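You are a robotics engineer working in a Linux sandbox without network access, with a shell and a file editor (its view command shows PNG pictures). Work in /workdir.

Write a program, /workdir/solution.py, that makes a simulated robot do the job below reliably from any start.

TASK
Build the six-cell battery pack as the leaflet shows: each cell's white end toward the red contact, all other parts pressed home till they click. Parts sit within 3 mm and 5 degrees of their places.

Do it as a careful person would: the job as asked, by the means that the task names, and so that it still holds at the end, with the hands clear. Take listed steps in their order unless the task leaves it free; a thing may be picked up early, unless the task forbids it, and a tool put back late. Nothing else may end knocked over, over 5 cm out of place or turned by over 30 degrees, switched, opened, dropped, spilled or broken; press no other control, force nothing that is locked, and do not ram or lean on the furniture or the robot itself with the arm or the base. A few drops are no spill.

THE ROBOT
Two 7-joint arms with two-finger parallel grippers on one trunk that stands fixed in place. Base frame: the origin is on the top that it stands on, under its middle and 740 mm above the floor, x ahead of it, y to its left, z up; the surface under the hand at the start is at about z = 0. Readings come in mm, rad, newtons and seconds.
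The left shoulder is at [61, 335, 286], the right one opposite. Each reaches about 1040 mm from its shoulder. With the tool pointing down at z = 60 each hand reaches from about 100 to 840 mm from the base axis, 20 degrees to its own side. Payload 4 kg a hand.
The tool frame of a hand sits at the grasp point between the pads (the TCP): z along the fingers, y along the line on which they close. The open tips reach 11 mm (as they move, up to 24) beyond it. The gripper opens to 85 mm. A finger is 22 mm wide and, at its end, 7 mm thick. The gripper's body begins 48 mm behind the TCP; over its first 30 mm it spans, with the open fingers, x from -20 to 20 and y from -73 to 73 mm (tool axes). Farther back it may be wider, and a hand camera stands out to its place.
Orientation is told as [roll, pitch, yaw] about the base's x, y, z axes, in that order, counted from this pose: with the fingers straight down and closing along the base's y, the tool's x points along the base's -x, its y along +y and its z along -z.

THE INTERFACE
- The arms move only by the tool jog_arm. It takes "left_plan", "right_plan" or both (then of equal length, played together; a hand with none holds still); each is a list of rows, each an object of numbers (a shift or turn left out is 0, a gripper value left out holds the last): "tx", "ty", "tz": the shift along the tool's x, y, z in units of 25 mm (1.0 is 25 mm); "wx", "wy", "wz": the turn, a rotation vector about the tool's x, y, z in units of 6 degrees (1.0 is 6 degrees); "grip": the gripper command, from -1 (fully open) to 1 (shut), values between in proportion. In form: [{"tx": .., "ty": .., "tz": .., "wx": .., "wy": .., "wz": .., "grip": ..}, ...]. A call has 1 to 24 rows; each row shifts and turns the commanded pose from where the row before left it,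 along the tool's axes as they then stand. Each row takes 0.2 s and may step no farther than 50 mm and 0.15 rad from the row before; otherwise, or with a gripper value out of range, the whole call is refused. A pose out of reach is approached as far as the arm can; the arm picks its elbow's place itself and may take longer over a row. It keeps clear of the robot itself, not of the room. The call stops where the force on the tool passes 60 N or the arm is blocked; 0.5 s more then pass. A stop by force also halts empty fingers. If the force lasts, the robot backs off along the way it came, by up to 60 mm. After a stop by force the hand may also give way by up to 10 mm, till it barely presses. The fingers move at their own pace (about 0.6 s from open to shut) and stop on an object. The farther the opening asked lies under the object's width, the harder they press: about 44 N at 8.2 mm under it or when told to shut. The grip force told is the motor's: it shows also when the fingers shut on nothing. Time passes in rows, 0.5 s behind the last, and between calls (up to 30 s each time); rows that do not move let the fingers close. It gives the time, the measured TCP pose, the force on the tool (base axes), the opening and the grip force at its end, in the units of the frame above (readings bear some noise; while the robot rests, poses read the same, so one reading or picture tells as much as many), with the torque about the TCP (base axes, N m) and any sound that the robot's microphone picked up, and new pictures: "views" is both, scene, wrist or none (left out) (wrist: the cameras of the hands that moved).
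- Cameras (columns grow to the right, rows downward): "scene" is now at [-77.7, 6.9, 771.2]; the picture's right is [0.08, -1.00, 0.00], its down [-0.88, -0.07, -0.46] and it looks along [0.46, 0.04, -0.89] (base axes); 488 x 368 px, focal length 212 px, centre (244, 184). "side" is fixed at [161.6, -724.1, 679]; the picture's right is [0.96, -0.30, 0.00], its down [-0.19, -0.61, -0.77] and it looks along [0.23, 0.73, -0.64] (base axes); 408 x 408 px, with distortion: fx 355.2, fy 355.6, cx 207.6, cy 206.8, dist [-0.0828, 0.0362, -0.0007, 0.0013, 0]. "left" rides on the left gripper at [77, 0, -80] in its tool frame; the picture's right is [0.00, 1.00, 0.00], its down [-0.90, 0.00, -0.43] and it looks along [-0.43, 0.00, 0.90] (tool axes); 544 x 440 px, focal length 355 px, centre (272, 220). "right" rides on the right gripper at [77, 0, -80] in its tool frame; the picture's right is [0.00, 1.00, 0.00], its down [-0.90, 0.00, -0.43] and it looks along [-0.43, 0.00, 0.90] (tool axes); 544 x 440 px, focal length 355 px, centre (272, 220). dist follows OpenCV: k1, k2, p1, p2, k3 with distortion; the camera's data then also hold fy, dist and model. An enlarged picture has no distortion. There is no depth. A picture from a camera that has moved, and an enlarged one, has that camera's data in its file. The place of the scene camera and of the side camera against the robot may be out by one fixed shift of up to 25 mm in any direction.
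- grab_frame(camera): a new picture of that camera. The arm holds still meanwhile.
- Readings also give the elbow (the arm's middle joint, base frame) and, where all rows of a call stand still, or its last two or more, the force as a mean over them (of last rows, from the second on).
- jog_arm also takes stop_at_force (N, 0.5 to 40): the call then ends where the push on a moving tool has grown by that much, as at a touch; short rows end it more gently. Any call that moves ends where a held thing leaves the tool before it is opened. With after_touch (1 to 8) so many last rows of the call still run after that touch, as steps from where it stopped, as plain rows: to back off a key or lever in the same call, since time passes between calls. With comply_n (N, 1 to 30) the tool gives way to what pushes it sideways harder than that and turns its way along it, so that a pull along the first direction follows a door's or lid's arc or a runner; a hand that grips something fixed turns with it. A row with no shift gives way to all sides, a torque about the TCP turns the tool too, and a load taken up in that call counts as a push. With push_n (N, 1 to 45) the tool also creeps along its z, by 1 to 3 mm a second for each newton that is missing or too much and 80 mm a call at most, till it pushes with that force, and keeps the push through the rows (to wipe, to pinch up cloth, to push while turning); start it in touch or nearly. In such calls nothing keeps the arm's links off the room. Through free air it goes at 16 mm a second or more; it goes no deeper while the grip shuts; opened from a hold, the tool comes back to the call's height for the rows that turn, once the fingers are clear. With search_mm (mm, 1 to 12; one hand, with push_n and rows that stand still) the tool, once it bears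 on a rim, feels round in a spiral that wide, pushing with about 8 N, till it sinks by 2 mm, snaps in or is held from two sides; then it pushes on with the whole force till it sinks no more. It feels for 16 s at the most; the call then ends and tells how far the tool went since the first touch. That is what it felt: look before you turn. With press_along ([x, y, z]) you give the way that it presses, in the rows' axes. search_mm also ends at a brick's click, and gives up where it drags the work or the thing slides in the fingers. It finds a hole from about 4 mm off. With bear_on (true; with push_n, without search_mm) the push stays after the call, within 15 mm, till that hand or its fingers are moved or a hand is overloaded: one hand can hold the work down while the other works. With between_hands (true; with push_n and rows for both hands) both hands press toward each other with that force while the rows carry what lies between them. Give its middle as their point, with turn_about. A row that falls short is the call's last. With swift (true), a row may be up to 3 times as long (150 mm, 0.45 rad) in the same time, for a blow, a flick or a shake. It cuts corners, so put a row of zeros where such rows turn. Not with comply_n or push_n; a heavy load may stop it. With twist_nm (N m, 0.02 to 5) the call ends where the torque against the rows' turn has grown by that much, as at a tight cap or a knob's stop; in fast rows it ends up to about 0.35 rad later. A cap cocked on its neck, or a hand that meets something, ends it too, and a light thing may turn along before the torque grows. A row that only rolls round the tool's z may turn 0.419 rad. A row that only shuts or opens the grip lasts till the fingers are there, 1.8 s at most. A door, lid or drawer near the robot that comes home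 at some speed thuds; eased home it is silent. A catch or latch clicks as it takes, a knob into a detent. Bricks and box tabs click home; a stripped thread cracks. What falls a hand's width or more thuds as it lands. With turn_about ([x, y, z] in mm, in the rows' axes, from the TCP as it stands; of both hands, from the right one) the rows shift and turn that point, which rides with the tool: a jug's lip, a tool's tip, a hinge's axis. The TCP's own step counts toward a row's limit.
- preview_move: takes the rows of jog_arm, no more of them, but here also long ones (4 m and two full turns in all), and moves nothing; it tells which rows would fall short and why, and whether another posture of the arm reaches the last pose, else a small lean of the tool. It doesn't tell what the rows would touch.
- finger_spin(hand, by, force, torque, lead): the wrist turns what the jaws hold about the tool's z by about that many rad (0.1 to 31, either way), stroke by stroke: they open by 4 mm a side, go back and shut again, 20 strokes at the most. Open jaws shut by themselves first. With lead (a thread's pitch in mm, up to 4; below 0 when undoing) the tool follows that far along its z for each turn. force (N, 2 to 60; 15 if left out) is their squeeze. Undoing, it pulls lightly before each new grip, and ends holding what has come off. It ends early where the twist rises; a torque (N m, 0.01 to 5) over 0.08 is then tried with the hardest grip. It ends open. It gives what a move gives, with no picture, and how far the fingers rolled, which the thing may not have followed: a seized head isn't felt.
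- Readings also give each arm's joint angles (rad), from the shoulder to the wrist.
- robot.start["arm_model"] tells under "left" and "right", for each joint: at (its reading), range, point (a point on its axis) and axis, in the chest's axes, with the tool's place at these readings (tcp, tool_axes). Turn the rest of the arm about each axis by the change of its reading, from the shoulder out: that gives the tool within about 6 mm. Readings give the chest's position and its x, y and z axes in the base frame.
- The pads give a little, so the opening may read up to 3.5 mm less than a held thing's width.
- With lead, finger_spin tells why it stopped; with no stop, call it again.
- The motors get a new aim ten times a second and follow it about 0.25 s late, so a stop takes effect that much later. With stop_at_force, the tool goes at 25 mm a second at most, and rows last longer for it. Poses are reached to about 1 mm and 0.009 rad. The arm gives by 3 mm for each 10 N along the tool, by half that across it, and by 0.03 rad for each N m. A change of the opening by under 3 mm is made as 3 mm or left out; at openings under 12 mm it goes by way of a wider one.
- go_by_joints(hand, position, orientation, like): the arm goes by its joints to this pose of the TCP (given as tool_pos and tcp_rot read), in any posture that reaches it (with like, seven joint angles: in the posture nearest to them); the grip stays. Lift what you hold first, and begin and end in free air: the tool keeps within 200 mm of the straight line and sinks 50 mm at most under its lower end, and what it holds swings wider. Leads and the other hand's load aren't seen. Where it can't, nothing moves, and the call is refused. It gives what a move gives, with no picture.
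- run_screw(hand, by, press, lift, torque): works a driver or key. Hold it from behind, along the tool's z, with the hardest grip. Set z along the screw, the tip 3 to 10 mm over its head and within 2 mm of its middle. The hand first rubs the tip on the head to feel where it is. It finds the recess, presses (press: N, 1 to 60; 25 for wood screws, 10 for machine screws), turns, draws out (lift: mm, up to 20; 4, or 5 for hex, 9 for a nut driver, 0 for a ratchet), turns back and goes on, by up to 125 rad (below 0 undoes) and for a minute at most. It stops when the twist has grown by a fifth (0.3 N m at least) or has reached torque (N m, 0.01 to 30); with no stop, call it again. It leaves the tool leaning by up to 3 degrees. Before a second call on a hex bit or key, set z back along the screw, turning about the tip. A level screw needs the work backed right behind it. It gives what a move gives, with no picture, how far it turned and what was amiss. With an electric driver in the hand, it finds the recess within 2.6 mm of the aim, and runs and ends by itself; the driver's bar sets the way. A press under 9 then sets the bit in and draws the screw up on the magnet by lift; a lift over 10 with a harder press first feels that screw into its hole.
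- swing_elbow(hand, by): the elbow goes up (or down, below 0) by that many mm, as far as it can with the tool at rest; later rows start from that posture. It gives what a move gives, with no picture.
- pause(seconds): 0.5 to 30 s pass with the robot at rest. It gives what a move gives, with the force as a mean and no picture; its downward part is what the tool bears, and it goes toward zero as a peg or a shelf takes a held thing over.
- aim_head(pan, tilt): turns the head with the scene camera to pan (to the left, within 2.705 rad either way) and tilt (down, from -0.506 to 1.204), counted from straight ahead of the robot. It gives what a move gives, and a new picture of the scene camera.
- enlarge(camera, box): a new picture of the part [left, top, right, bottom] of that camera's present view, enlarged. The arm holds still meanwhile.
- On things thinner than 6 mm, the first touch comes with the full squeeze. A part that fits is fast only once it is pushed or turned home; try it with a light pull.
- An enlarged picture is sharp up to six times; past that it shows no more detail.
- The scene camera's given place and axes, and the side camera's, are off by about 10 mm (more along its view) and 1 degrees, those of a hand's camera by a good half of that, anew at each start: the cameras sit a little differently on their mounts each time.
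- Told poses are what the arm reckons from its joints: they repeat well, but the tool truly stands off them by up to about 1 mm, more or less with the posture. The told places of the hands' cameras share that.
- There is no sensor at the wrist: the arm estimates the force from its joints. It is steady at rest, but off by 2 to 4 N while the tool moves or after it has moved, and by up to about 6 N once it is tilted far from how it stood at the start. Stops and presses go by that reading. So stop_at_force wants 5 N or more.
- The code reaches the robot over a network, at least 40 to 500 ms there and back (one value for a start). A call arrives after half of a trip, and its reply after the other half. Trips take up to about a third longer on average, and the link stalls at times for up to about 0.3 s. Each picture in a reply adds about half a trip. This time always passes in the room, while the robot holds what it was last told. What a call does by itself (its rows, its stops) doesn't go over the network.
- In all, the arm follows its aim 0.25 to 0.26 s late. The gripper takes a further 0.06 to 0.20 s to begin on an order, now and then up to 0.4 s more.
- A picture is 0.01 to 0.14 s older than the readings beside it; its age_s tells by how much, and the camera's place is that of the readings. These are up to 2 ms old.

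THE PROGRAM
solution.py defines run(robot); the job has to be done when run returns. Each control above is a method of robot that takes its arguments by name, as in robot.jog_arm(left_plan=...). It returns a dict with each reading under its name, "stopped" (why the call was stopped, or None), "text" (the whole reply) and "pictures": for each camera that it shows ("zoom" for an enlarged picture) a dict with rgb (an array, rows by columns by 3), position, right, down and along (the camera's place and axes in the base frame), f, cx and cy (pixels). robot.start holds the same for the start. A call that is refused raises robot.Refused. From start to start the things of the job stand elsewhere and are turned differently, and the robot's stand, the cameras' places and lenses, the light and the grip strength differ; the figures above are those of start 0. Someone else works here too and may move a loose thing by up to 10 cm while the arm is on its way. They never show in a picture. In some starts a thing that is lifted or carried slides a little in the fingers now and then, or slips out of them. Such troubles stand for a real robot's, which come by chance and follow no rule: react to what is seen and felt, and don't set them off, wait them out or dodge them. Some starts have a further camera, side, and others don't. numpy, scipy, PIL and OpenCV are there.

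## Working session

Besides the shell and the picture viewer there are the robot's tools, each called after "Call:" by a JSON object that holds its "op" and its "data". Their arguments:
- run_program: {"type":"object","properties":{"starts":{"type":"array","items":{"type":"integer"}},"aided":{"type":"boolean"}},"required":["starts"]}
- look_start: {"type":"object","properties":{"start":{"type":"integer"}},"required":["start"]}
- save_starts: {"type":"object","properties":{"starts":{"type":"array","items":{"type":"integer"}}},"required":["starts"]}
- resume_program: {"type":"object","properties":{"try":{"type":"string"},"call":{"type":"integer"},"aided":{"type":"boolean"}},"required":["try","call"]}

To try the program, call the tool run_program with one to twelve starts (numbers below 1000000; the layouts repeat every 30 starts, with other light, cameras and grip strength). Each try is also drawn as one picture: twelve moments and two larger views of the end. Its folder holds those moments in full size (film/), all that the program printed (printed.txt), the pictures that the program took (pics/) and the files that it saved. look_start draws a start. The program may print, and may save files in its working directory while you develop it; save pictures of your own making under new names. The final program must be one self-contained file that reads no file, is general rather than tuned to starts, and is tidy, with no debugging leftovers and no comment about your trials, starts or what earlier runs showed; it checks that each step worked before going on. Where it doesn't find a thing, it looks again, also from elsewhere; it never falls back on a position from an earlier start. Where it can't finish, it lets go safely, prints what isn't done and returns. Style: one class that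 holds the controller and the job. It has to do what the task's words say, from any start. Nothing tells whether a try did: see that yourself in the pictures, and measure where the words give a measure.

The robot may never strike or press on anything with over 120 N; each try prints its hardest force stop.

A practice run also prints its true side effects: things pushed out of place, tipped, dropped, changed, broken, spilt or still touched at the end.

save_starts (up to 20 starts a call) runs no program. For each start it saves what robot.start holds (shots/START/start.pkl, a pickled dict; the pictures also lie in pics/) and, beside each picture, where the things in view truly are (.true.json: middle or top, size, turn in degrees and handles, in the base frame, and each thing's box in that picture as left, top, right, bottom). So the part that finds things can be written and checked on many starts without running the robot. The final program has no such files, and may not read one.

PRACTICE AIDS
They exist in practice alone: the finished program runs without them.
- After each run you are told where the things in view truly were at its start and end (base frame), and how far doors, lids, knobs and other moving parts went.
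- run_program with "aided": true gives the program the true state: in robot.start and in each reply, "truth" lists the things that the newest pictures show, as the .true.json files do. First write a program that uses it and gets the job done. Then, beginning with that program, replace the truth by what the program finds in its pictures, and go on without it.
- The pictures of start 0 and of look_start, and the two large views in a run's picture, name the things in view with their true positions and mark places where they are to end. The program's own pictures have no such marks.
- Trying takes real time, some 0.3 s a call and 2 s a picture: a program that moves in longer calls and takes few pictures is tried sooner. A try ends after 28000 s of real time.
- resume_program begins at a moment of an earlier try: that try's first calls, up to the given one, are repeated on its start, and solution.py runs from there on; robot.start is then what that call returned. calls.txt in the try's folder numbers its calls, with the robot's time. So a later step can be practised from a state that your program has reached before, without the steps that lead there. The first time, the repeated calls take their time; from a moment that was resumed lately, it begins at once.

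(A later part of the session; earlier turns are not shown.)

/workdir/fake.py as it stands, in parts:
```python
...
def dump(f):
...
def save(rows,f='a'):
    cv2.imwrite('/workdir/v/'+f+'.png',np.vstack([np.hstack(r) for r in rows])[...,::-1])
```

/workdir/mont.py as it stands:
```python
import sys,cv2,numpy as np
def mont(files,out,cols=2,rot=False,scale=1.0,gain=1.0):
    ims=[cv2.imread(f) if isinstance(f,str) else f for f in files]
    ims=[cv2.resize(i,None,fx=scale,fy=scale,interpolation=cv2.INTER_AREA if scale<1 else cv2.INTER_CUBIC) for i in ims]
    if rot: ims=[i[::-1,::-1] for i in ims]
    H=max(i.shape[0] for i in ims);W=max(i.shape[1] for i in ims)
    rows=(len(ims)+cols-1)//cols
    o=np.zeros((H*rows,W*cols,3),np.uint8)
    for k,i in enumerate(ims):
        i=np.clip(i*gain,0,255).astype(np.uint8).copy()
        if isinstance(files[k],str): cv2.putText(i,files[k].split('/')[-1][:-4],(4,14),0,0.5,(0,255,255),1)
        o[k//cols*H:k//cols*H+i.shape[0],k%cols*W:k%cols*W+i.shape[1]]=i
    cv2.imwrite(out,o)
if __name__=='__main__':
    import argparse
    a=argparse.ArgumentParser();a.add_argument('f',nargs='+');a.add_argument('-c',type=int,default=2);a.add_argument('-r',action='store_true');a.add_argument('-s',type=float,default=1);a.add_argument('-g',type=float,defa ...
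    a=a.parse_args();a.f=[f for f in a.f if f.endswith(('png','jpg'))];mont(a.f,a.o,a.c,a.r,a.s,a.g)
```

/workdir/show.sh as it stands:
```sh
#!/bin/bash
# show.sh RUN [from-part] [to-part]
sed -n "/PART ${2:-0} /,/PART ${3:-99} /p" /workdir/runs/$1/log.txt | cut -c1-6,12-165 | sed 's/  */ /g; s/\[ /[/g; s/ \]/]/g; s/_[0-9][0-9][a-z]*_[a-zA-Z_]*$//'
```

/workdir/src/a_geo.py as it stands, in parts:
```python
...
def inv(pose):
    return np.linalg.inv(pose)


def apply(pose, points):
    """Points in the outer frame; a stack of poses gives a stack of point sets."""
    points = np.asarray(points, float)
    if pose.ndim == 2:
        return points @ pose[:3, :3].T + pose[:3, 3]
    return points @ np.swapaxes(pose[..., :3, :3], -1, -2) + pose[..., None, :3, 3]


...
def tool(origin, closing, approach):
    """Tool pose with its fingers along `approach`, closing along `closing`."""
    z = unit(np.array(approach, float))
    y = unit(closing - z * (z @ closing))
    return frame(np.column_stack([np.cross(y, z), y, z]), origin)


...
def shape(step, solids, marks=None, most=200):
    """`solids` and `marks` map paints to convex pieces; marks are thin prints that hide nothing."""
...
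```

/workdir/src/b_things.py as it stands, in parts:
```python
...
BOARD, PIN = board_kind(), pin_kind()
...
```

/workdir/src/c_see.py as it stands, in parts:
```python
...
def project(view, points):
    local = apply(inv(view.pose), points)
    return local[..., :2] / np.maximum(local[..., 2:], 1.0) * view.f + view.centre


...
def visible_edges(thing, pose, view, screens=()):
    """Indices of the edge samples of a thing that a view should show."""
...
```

```bash
cd /workdir && ./show.sh 022_start2 12 99 | cut -c1-150 | head -12; echo; for s in 1 7 8 12 14; do echo == $s; ./show.sh 022_start$s 10 11 | grep -v "refit\|shut\|sight" | cut -c1-135 | head -14; done
```

```text
 905.4 PART 12 yellow fuse
 918.0 relate [1.1 -0.8 0.1]
 918.0 locate True [532.3 -73. 3.1 -1.8 90. 1.8] moved [1.1 4.5] sup 0.98 like 0.83 o072
 932.5 examine True o073
 932.5 MISHAP 74 Mishap('there is no room to grip it') 
 951.9 relate [-0.1 -0.1 -0.1]
 951.9 locate True [532.5 -73.1 2.9 -2. 90. 2.] moved [0.4 0.2] sup 0.97 like 0.83 o075
 971.1 examine True o076
 971.1 MISHAP 77 Mishap('there is no room to grip it') 
 996.0 relate [1.2 -1. 0.1]
 996.0 locate True [532.3 -73. 3.1 -1.8 90. 1.8] moved [0.3 0.2] sup 0.98 like 0.83 o078
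1019.2 examine True o079

== 1
1094.1 PART 10 board
1126.0 locate True [514.1 -14.2 8.3 0. -0. 4.6] moved [2.8 0.5] sup 0.80 like 0.24 o071
1126.0 PICK left w 28.0 cost 0.2 tilt 0 tip [0. 0. 15.2] appr [0. 0. -1.]
1157.2 hold l w 28.0 slide 0.25 moved [-0.3 -0.1 1.8] [0.4 -0.7 0.3] (70) o073
1157.2 INSERT left
1175.8 cmd l {'push_n': 18} [419.2, -36.0, 58.5] F [-5.9, 2.9, 17.6] w 27.9 heard: snap
1182.8 inserted, click 1
1182.8 PART 11 thermal switch
== 7
 822.8 PART 10 board
 850.7 relate [-0.1 0.3 -0.2]
 850.7 locate True [526.5 65.5 8.1 -0. 0. 0.1] moved [0.5 0.1] sup 0.82 like 0.32 o061
 850.7 PICK right w 28.0 cost 0.2 tilt 0 tip [0. 0. 15.2] appr [0. 0. -1.]
 870.7 hold r w 28.0 slide 0.25 moved [-0.4 0.3 2.1] [0.1 -0.4 0.] (75) o063
 870.7 INSERT right
 888.7 cmd r {'push_n': 18} [420.6, 65.4, 56.3] F [-6.4, -7.9, 18.3] w 28.0 heard: snap
 895.4 inserted, click 1
 895.4 PART 11 thermal switch
== 8
1024.8 PART 10 board
1047.4 relate [0.7 0.1 -0.1]
1047.4 locate True [508.3 37.6 8.2 0. 0. -0.6] moved [0.1 0.] sup 0.85 like 0.31 o074
1047.4 PICK right w 28.0 cost 0.2 tilt 0 tip [0. 0. 15.2] appr [0. 0. -1.]
1072.3 hold r w 28.0 slide -0.25 moved [-0.6 -0.3 0.4] [-0. 1.3 -0.2] (74) o076
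1072.3 INSERT right
1081.2 cmd r {'push_n': 18} [421.1, -34.0, 56.6] F [-4.5, -3.5, 17.0] w 27.9 heard: snap
1087.4 inserted, click 1
1087.4 PART 11 thermal switch
== 12
 846.9 PART 10 board
 861.8 relate [-0.3 -0.5 -0.2]
 861.8 locate True [521. 4.4 8.1 -0. -0. -7.9] moved [0.3 0.4] sup 0.85 like 0.25 o070
 861.8 PICK right w 28.0 cost 0.2 tilt 0 tip [0. 0. 15.2] appr [0. 0. -1.]
 882.6 hold r w 28.0 slide 0.25 moved [-2.3 0.2 2.7] [0.3 -0.5 0.] (77) o072
 882.6 INSERT right
 896.4 cmd r [421.5, 65.0, 70.1] F [-0.7, 0.2, 1.8] w 28.0 stopped in row 6 (right hand): the force on the tool changed
 898.2 creep r False [-0.7 0.5 -11.6 -0.1 0.1 -0.1]
 898.2 cmd r {'push_n': 12, 'search_mm': 3} [420.5, 65.1, 56.6] F [-1.8, 0.0, 2.2] w 28.0 the right tool went since the first touch: [-
 903.8 inserted, click 1
 903.8 PART 11 thermal switch
== 14
 909.8 PART 10 board
 986.4 seek [572.8 122.4 5.8 114.7 -4.3 -136.3] o070
1007.5 relate [1. -0.4 0.3]
1007.5 locate True [577.6 125. 7.4 140. 2.5 -109.7] moved [5.6 24.1] sup 0.77 like 0.74 o071
1007.5 PICK right w 28.0 cost 5.9 tilt 29 tip [-2.8 0. 13.7] appr [0.97 0. -0.26]
1030.8 hold r w 28.0 slide 0.25 moved [0.9 -0.4 -0.7] [-0.4 -0.4 0.4] (85) o073
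1030.8 HANDOVER from right w 8.0 cost 1.7 tip [0. -0. 16.] at [320. -8. 70.]
1070.6 hold l w 8.5 slide 0.75 moved [-2.4 -0.1 3.7] [-0.8 -0.5 -0.2] (57 57 57 63) o075
1070.6 INSERT left
1091.7 cmd l {'push_n': 18} [420.9, 111.6, 58.7] F [-2.3, 3.3, 17.0] w 8.1
1093.6 cmd l {'push_n': 30} [421.0, 111.6, 58.6] F [-5.1, 4.7, 30.2] w 8.1
1095.5 cmd l {'push_n': 45} [421.0, 111.5, 58.5] F [-8.3, 6.9, 43.1] w 8.1
1101.6 inserted, click 0
1101.6 offset [1.1 0.6] [-0.8 0.1 0.8 0.3 0.5 0.1] (80 80 73 68 60 58) o078
```

```bash
cd /workdir && ./show.sh 022_start8 12 13 | cut -c1-190; ./show.sh 022_start14 10 11 | cut -c1-150 | tail -n +14; python mont.py runs/022_start8/o08[6-9]*.jpg runs/022_start8/o09[01]*.jpg -c 3 -s 0.8
```

```text
1177.5 PART 12 yellow fuse
1190.4 locate True [543.3 -215.9 3. 57.3 76.2 -57.3] moved [1.1 7.9] sup 0.92 like 0.82 o085
1190.4 examine True o086
1190.4 PICK right w 19.0 cost 5.8 tilt 15 tip [-0.7 0. -14.] appr [0.97 0. -0.26]
1210.0 refit r [-0.1 0.7 0.1] [-0. -0. 0.] (100 100 100) o087
1214.8 shut r 18.8
1216.8 hold r w 19.0 slide 0.0 moved [0.4 0.3 -0.6] [0.1 0.5 -0.5] (88) o088
1216.8 HANDOVER from right w 19.0 cost 3.6 tip [6. 0. 2.5] at [320. 0. 80.]
1232.8 refit l [-0.7 0.4 0.4] [0.5 0.3 -0.] (100 100 61) o089
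1238.6 shut l 18.8
1247.6 hold l w 19.0 slide 0.0 moved [0.7 -0.3 1.4] [0.5 0.5 0.5] (93) o090
1247.6 INSERT left
1257.0 sight l [0.4 1.5 0.1] [-0. 0. -0.] (64 86 63) o091
1262.4 cmd l {'push_n': 18} [421.9, -159.7, 53.9] F [-4.6, 4.4, 17.2] w 18.8
1264.4 cmd l {'push_n': 30} [421.7, -160.7, 52.4] F [-7.5, 6.6, 28.6] w 18.8
1266.4 cmd l {'push_n': 45} [421.2, -160.7, 42.9] F [-13.3, 13.2, 45.9] w 18.8 heard: snap
1268.4 cmd l [421.3, -160.7, 44.4] F [-1.4, -1.4, -1.4] w 26.0 heard: pop
1274.0 inserted, click 1
1274.0 PART 13 lid
1086.2 sight l [0.1 0.1 -0.5] [-0.1 0.1 -0.1] (73 73 72) o076
1091.7 cmd l {'push_n': 18} [420.9, 111.6, 58.7] F [-2.3, 3.3, 17.0] w 8.1
1093.6 cmd l {'push_n': 30} [421.0, 111.6, 58.6] F [-5.1, 4.7, 30.2] w 8.1
1095.5 cmd l {'push_n': 45} [421.0, 111.5, 58.5] F [-8.3, 6.9, 43.1] w 8.1
1101.6 inserted, click 0
1101.6 sight l [-0.1 -0. -0.7] [-0.1 0.1 -0.] (80 80 73) o077
1101.6 offset [1.1 0.6] [-0.8 0.1 0.8 0.3 0.5 0.1] (80 80 73 68 60 58) o078
1104.5 cmd l [420.9, 114.1, 67.1] F [0.9, 0.2, 0.1] w 0.0 stopped in row 9 (left hand): the force on the tool changed 
1107.6 creep l False [0.3 -0.4 -0.9 -0.2 0. -0.1]
1107.6 cmd l {'push_n': 18} [421.6, 113.9, 66.8] F [-1.6, 2.9, 17.6] w 0.0
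1109.5 cmd l {'push_n': 30} [421.7, 113.9, 66.6] F [-4.6, 3.1, 30.0] w 0.0
1111.4 cmd l {'push_n': 45} [421.7, 113.9, 66.5] F [-8.2, 5.3, 45.5] w 0.0
1116.1 pressed, height -0.7
1116.1 MISHAP 79 Mishap('it did not go home') 
1129.5 locate True [422.6 114.4 33.3 -180. -0.2 -0.] moved [14.5 179.5] sup 0.66 like 0.24 o080
1129.5 MISHAP 81 Mishap('there is no room to grip it') 
1143.6 relate [0. -0. -0.6]
1143.6 locate True [422.1 114.5 32.7 -180. -0.1 0.] moved [0.8 0.] sup 0.68 like 0.23 o082
1143.6 MISHAP 83 Mishap('there is no room to grip it') 
1163.7 locate True [422. 113.8 33.3 -180. -0. 0.] moved [0.9 0.1] sup 0.70 like 0.10 o084
1163.7 MISHAP 85 Mishap('there is no room to grip it') 
1182.8 relate [0. -0.3 -0.6]
1182.8 locate True [422.1 114.1 32.7 -180. -0.3 -0.] moved [0.7 0.2] sup 0.66 like 0.21 o086
1182.8 MISHAP 87 Mishap('there is no room to grip it') 
1196.3 relate [-0.3 0. -0.5]
1196.3 locate True [420.9 114.6 18.3 0. -0. 179.9] moved [14.4 180.] sup 0.76 like 0.32 o088
1196.3 PICK right w 28.0 cost 0.2 tilt 0 tip [0. 0. 15.2] appr [0. 0. -1.]
1209.8 refit r [0.1 -2.9 -0.6] [-0. 0.1 0.1] (60 72 64) o089
1214.4 shut r 27.9
1216.3 hold r w 28.0 slide -0.75 moved [-2.1 -0. 3.] [0. -0.7 -0.2] (73) o090
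1216.3 INSERT right
1218.2 sight r [-0. 0.2 -1.] [-0. 0.2 -0.1] (80 80 75) o091
1221.1 cmd r [422.5, 114.9, 71.0] F [-1.1, 1.6, -0.5] w 27.9 stopped in row 7 (right hand): the force on the tool changed
1223.2 creep r False [0.3 -0.4 -13.1 0. 0.1 -0.1]
1223.2 cmd r {'push_n': 12, 'search_mm': 3} [418.9, 115.8, 56.7] F [0.1, 2.3, 2.8] w 27.9 the right tool went since the first touch: [-3.9, 0.6, -14.0
1232.1 inserted, click 1
1232.1 PART 11 thermal switch
```

View /workdir/v/a.png

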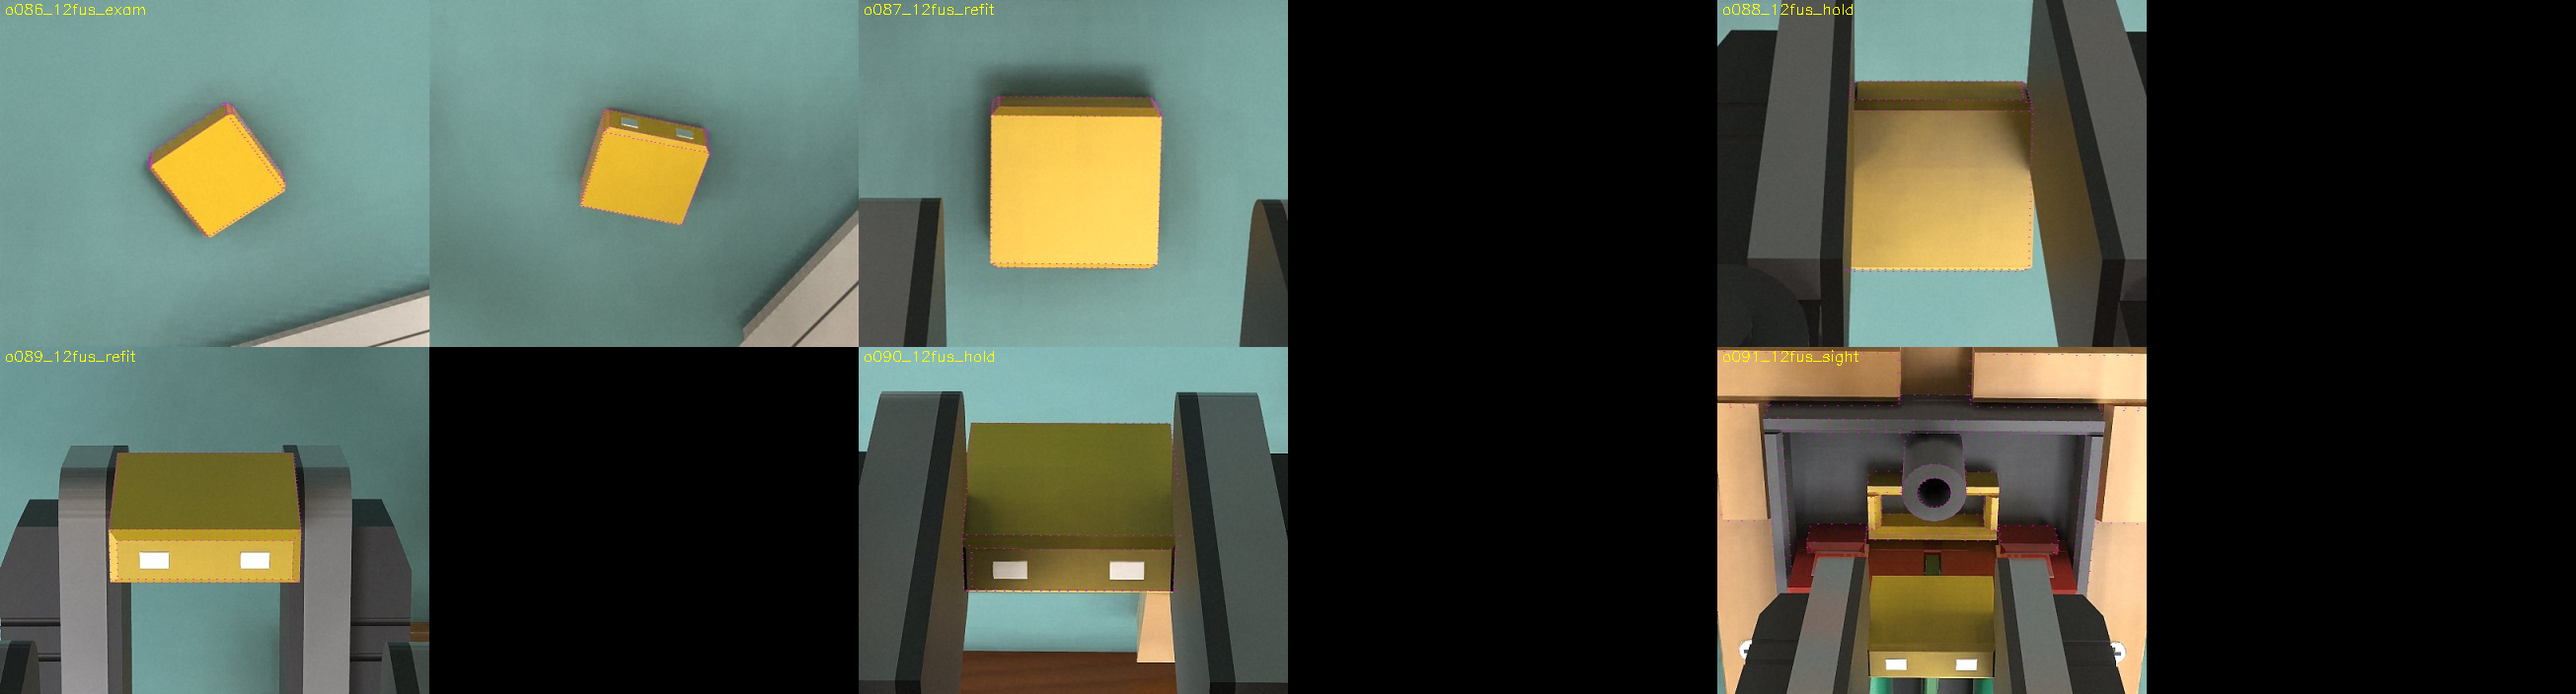

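```bash
cd /workdir && python - <<'EOF'
from fake import *
rows=[]
for f in ('022_start12/o072','022_start7/o063','022_start14/o075'):
    b,V,part,d=dump(f);v=V[0]
    def crop(g):
        pose=v.tool@inv(g);c=project(v,apply(pose,(0,0,14))).astype(int)
        im=cv2.resize(np.clip(v.rgb*1.8,0,255).astype(np.uint8),None,fx=4,fy=4,interpolation=cv2.INTER_CUBIC)
        for q in ((project(v,apply(pose,BOARD.shape.at[visible_edges(BOARD.shape,pose,v)]))+.5)*4-.5).round().astype(int): im[q[1]-1:q[1]+1,q[0]-1:q[0]+1]=(255,0,255)
        return im[4*c[1]-210:4*c[1]+210,4*c[0]-270:4*c[0]+270]
    rows.append([crop(d['before']),crop(d['after'])])
save(list(zip(*rows)))
EOF
```

```text
(no output)
```

View /workdir/v/a.png

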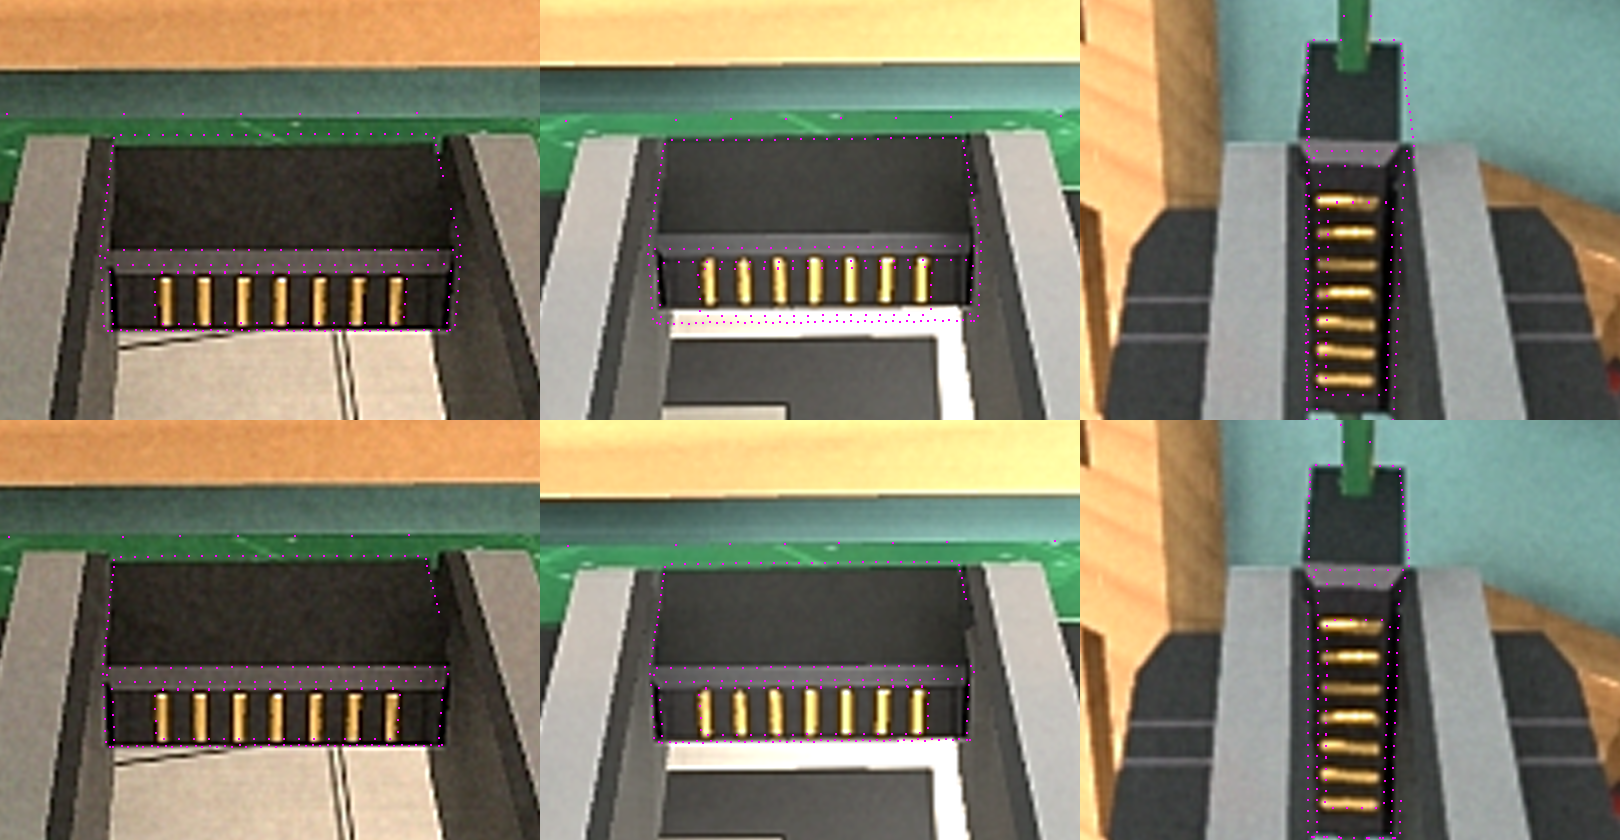

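```bash
cd /workdir && ./show.sh 022_start14 14 99 | grep -v "sight\|push_n" | cut -c1-130 | head -75; for s in 1 8 12 14; do grep -B3 -A2 "slipped" runs/022_start$s/log.txt | grep -v "MISHAP\|refit\|shut" | cut -c1-6,12-125 | sed 's/  */ /g'; done | grep "cmd\|seek\|locate" | head -40
```

```text
1460.8 PART 14 pin
1479.6 relate [0.7 0. 0.7]
1479.6 locate True [477. 65.3 7.2 61.2 74.1 -61.2] moved [0.8 11.1] sup 0.85 like 0.79 o110
1479.6 PICK left w 13.0 cost 7.2 tilt 15 tip [0.1 0. 9.6] appr [1. 0. 0.]
1489.8 refit l [-0.5 -0.2 0.8] [-0. -0. -0.2] (90 91 48) o111
1497.7 MISHAP 112 Mishap('the fingers did not get hold of it') 
1511.2 relate [0.9 0. 0.3]
1511.2 locate True [476.9 65.4 6.8 61.3 74. -61.3] moved [0.5 0.1] sup 0.85 like 0.80 o113
1511.2 MISHAP 114 Mishap('there is no room to grip it') 
1524.1 relate [0.3 0. 0.4]
1524.1 locate True [476.8 64.6 6.9 61.2 74.1 -61.2] moved [0.8 0.1] sup 0.80 like 0.73 o115
1524.1 MISHAP 116 Mishap('there is no room to grip it') 
1544.4 relate [0. 0. 0.4]
1544.4 locate True [476.9 65.3 6.9 61.4 74. -61.4] moved [0.7 0.2] sup 0.86 like 0.78 o117
1544.4 MISHAP 118 Mishap('there is no room to grip it') 
1559.6 relate [-0.3 -0. 0.4]
1559.6 locate True [476.9 65.3 6.9 61.5 73.9 -61.5] moved [0.1 0.1] sup 0.86 like 0.73 o119
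1559.6 MISHAP 120 Mishap('there is no room to grip it') 
1571.1 relate [0.6 0. 1.4]
1571.1 locate True [477.3 65.6 7.9 61.5 73.9 -61.5] moved [1.1 0.1] sup 0.84 like 0.75 o121
1571.1 PICK left w 5.0 cost 13.6 tilt 21 tip [-2.8 0. -14.1] appr [0.97 0. -0.26]
1593.5 refit l [-0.9 -0.6 0.] [0. -0. 0.] (88 88 88) o122
1601.0 MISHAP 123 Mishap('the fingers did not get hold of it') 
1622.4 relate [-0.1 -0. 0.]
1622.4 locate True [477.3 65.3 6.5 61.4 74. -61.4] moved [1.4 0.2] sup 0.88 like 0.70 o124
1622.4 MISHAP 125 Mishap('there is no room to grip it') 
1642.6 relate [1.3 0. 0.6]
1642.6 locate True [477.7 64.7 7.1 61.2 74.1 -61.2] moved [0.9 0.3] sup 0.82 like 0.70 o126
1642.6 PICK left w 13.0 cost 12.8 tilt 15 tip [0.1 0. 5.6] appr [1. 0. 0.]
1653.1 refit l [-1. -0.1 0.7] [-0. -0. -0.3] (93 93 57) o127
1662.0 MISHAP 128 Mishap('the fingers did not get hold of it') 
1673.0 relate [0.8 0. 0.2]
1673.0 locate True [486.6 66.3 6.7 61.3 74. -61.3] moved [9.1 0.2] sup 0.83 like 0.78 o129
1673.0 PICK left w 5.0 cost 5.3 tilt 0 tip [1.4 0. -13.5] appr [1. 0. 0.]
1686.8 refit l [-0.7 0.4 0.6] [-0. -0. -0.] (93 93 42) o130
1694.2 MISHAP 131 Mishap('the fingers did not get hold of it') 
1714.1 relate [0.5 -0. -0.2]
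1714.1 locate True [489.3 63.6 6.3 43.4 82.2 -43.4] moved [3.9 23.6] sup 0.84 like 0.76 o132
1714.1 PICK left w 5.0 cost 8.6 tilt 15 tip [-2. 0. -14.3] appr [0.97 0. -0.26]
1730.1 refit l [-1.4 -0.5 1.1] [0.1 0. 0.] (87 91 52) o133
1734.8 shut l 4.0
1736.6 hold l w 4.0 slide 0.0 moved [-0.2 -0. 0.] [-0.1 -0.1 -0.2] (93) o134
1736.6 HANDOVER from left w 13.0 cost 4.7 tip [7. 0. 1.6] at [360. -161. 82.]
1740.8 cmd l [494.4, -15.1, 172.7] F [1.6, 1.5, -0.8] w 0.0 heard: thud stopped (left hand): the held thing left the tool; the com
1743.2 MISHAP 135 Mishap('it slipped out of the fingers') 
1757.3 seek [540.4 -123.3 5.9 -44.2 52.8 85.] o136
1774.8 locate True [539.9 -123.7 7.5 -56.5 54. 79.5] moved [1.7 11.6] sup 0.86 like 0.76 o137
1774.8 PICK right w 5.0 cost 6.2 tilt 4 tip [-0.5 0. -14.7] appr [0.97 0. -0.26]
1800.3 refit r [0.8 1.6 -0.3] [-0. -0. 0.2] (92 92 92) o138
1805.1 shut r 4.7
1807.1 hold r w 4.5 slide 0.0 moved [0.3 -0.2 0.7] [-0.1 -1.1 -0.2] (97) o139
1807.1 HANDOVER from right w 13.0 cost 4.5 tip [0. 0. 2.4] at [321. 81. 82.]
1825.3 hold r w 4.5 slide 0.75 moved [0. 0. 0.5] [-0.1 -0.3 0.] (95) o140
1825.3 refit l [0.1 -0.8 0.3] [0.7 -1.2 -0.] (95 95 95) o141
1831.1 shut l 12.7
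1842.5 hold l w 12.5 slide 0.0 moved [0.7 -0.4 0.1] [0.1 0.5 -0.] (89) o142
1842.5 INSERT left
1850.5 cmd l [419.8, -15.5, 68.2] F [-0.4, 0.7, 0.5] w 12.7 stopped in row 8 (left hand): the force on the tool changed 
1852.8 creep l False [0.2 0. -6.8 0.1 0.2 0.2]
1860.8 inserted, click 1
1860.8 PART 15 pin
1871.2 locate True [215.7 68.8 6.5 24.3 87.6 -24.3] moved [1.2 17.2] sup 0.83 like 0.79 o144
1871.2 PICK right w 5.0 cost 1.5 tilt 0 tip [5.4 0. -13.5] appr [1. 0. 0.]
1888.0 refit r [0.4 1. 1.] [-0. -0. 0.1] (93 94 91) o145
1892.8 shut r 4.7
1894.7 hold r w 4.5 slide 0.0 moved [-0.2 -0.2 0.5] [0. -0.6 -0.3] (70) o146
1894.7 HANDOVER from right w 13.0 cost 3.7 tip [0. 0. 1.6] at [360. -79. 81.]
1894.7 cmd r [215.4, 20.0, 79.7] F [-1.6, 1.6, -2.2] w 0.0 stopped (right hand): the held thing left the tool; the comm
1898.6 MISHAP 147 Mishap('it slipped out of the fingers') 
1912.7 seek [200.1 -5.1 6.2 -102.2 56.3 103.5] o148
1925.7 locate True [199.5 -5. 6.5 -102.9 39.4 102.9] moved [0.7 12.8] sup 0.84 like 0.79 o149
1925.7 PICK right w 5.0 cost 2.8 tilt 0 tip [3. 0. -13.5] appr [1. 0. 0.]
1935.0 refit r [-0.3 -0. 0.8] [-0. -0. 0.1] (89 89 88) o150
1939.6 shut r 4.7
1941.4 hold r w 4.5 slide 0.0 moved [0.7 -0.3 -0.4] [0. -0.6 0.2] (88) o151
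 226.6 cmd l [316.0, -240.1, 72.4] F [1.3, 0.1, 1.4] w 0.0 stopped (left hand): the held thing left the tool; the 
 261.5 seek [ 307.3 -251. 3.4 66.4 72.7 -64.4] o011_01bri_seek
 297.8 cmd l [103.3, 155.3, 336.9] F [0.1, -0.7, 1.0] w 0.0 heard: thud stopped (left hand): the held thing left t
 409.0 seek [ 48.4 49.5 2.1 50.5 -83.2 46.8] o016_01bri_seek
 425.4 locate True [ 48. 47. 2.7 49.9 -79.6 49.9] moved [2.6 4.2] sup 0.93 like 0.74 o017_01bri_locate
1694.6 cmd r [461.6, -361.7, 112.1] F [-0.6, -1.8, 0.2] w 0.0 stopped (right hand): the held thing left the tool; 
1716.1 seek [ 483.3 -343.3 9.4 -138.5 -12.6 112.1] o110_15pin_seek
 447.1 cmd r [417.4, -10.5, 81.1] F [0.4, -0.2, 1.0] w 0.0 stopped (right hand): the held thing left the tool; the
 469.1 seek [437.1 -35.9 23.1 89.1 45.9 -75.6] o025_03bri_seek
 793.8 cmd l [391.3, 214.9, 123.4] F [-0.7, 0.9, -1.4] w 0.0 stopped (left hand): the held thing left the tool; th
 822.8 seek [583.5 201.2 8.8 -98.8 141.4 -16.1] o054_07cel_seek
 847.1 locate True [ 583.2 200.2 10. -0. 0. -110.5] moved [ 1.5 167.4] sup 0.83 like 0.62 o055_07cel_locat
 115.3 cmd r [379.8, -195.2, 114.2] F [0.0, -0.3, 0.9] w 0.0 stopped (right hand): the held thing left the tool; t
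 135.8 seek [ 375.2 -174. 18.3 110.3 9.7 -133.7] o005_00bri_seek
 504.0 cmd l [421.7, 321.5, 85.3] F [-0.7, 0.0, -0.8] w 0.0 stopped in row 4 (left hand): the held thing left the 
 525.8 seek [422.8 322.4 17.3 45.8 55.8 92.6] o033_04cel_seek
 539.1 locate True [422.4 321.9 17.1 -0. 0. 102.2] moved [ 0.6 63.4] sup 0.69 like 0.64 o034_04cel_locate
 176.4 cmd r [420.7, 7.7, 78.2] F [-1.1, -0.5, 1.2] w 0.0 stopped (right hand): the held thing left the tool; the 
 196.8 seek [431.1 34.4 19.7 -30.1 84.3 19.6] o007_00bri_seek
1740.8 cmd l [494.4, -15.1, 172.7] F [1.6, 1.5, -0.8] w 0.0 heard: thud stopped (left hand): the held thing left t
1757.3 seek [ 540.4 -123.3 5.9 -44.2 52.8 85. ] o136_14pin_seek
1774.8 locate True [ 539.9 -123.7 7.5 -56.5 54. 79.5] moved [ 1.7 11.6] sup 0.86 like 0.76 o137_14pin_locate
1894.7 cmd r [215.4, 20.0, 79.7] F [-1.6, 1.6, -2.2] w 0.0 stopped (right hand): the held thing left the tool; the
1912.7 seek [ 200.1 -5.1 6.2 -102.2 56.3 103.5] o148_15pin_seek
1925.7 locate True [ 199.5 -5. 6.5 -102.9 39.4 102.9] moved [ 0.7 12.8] sup 0.84 like 0.79 o149_15pin_locate
```

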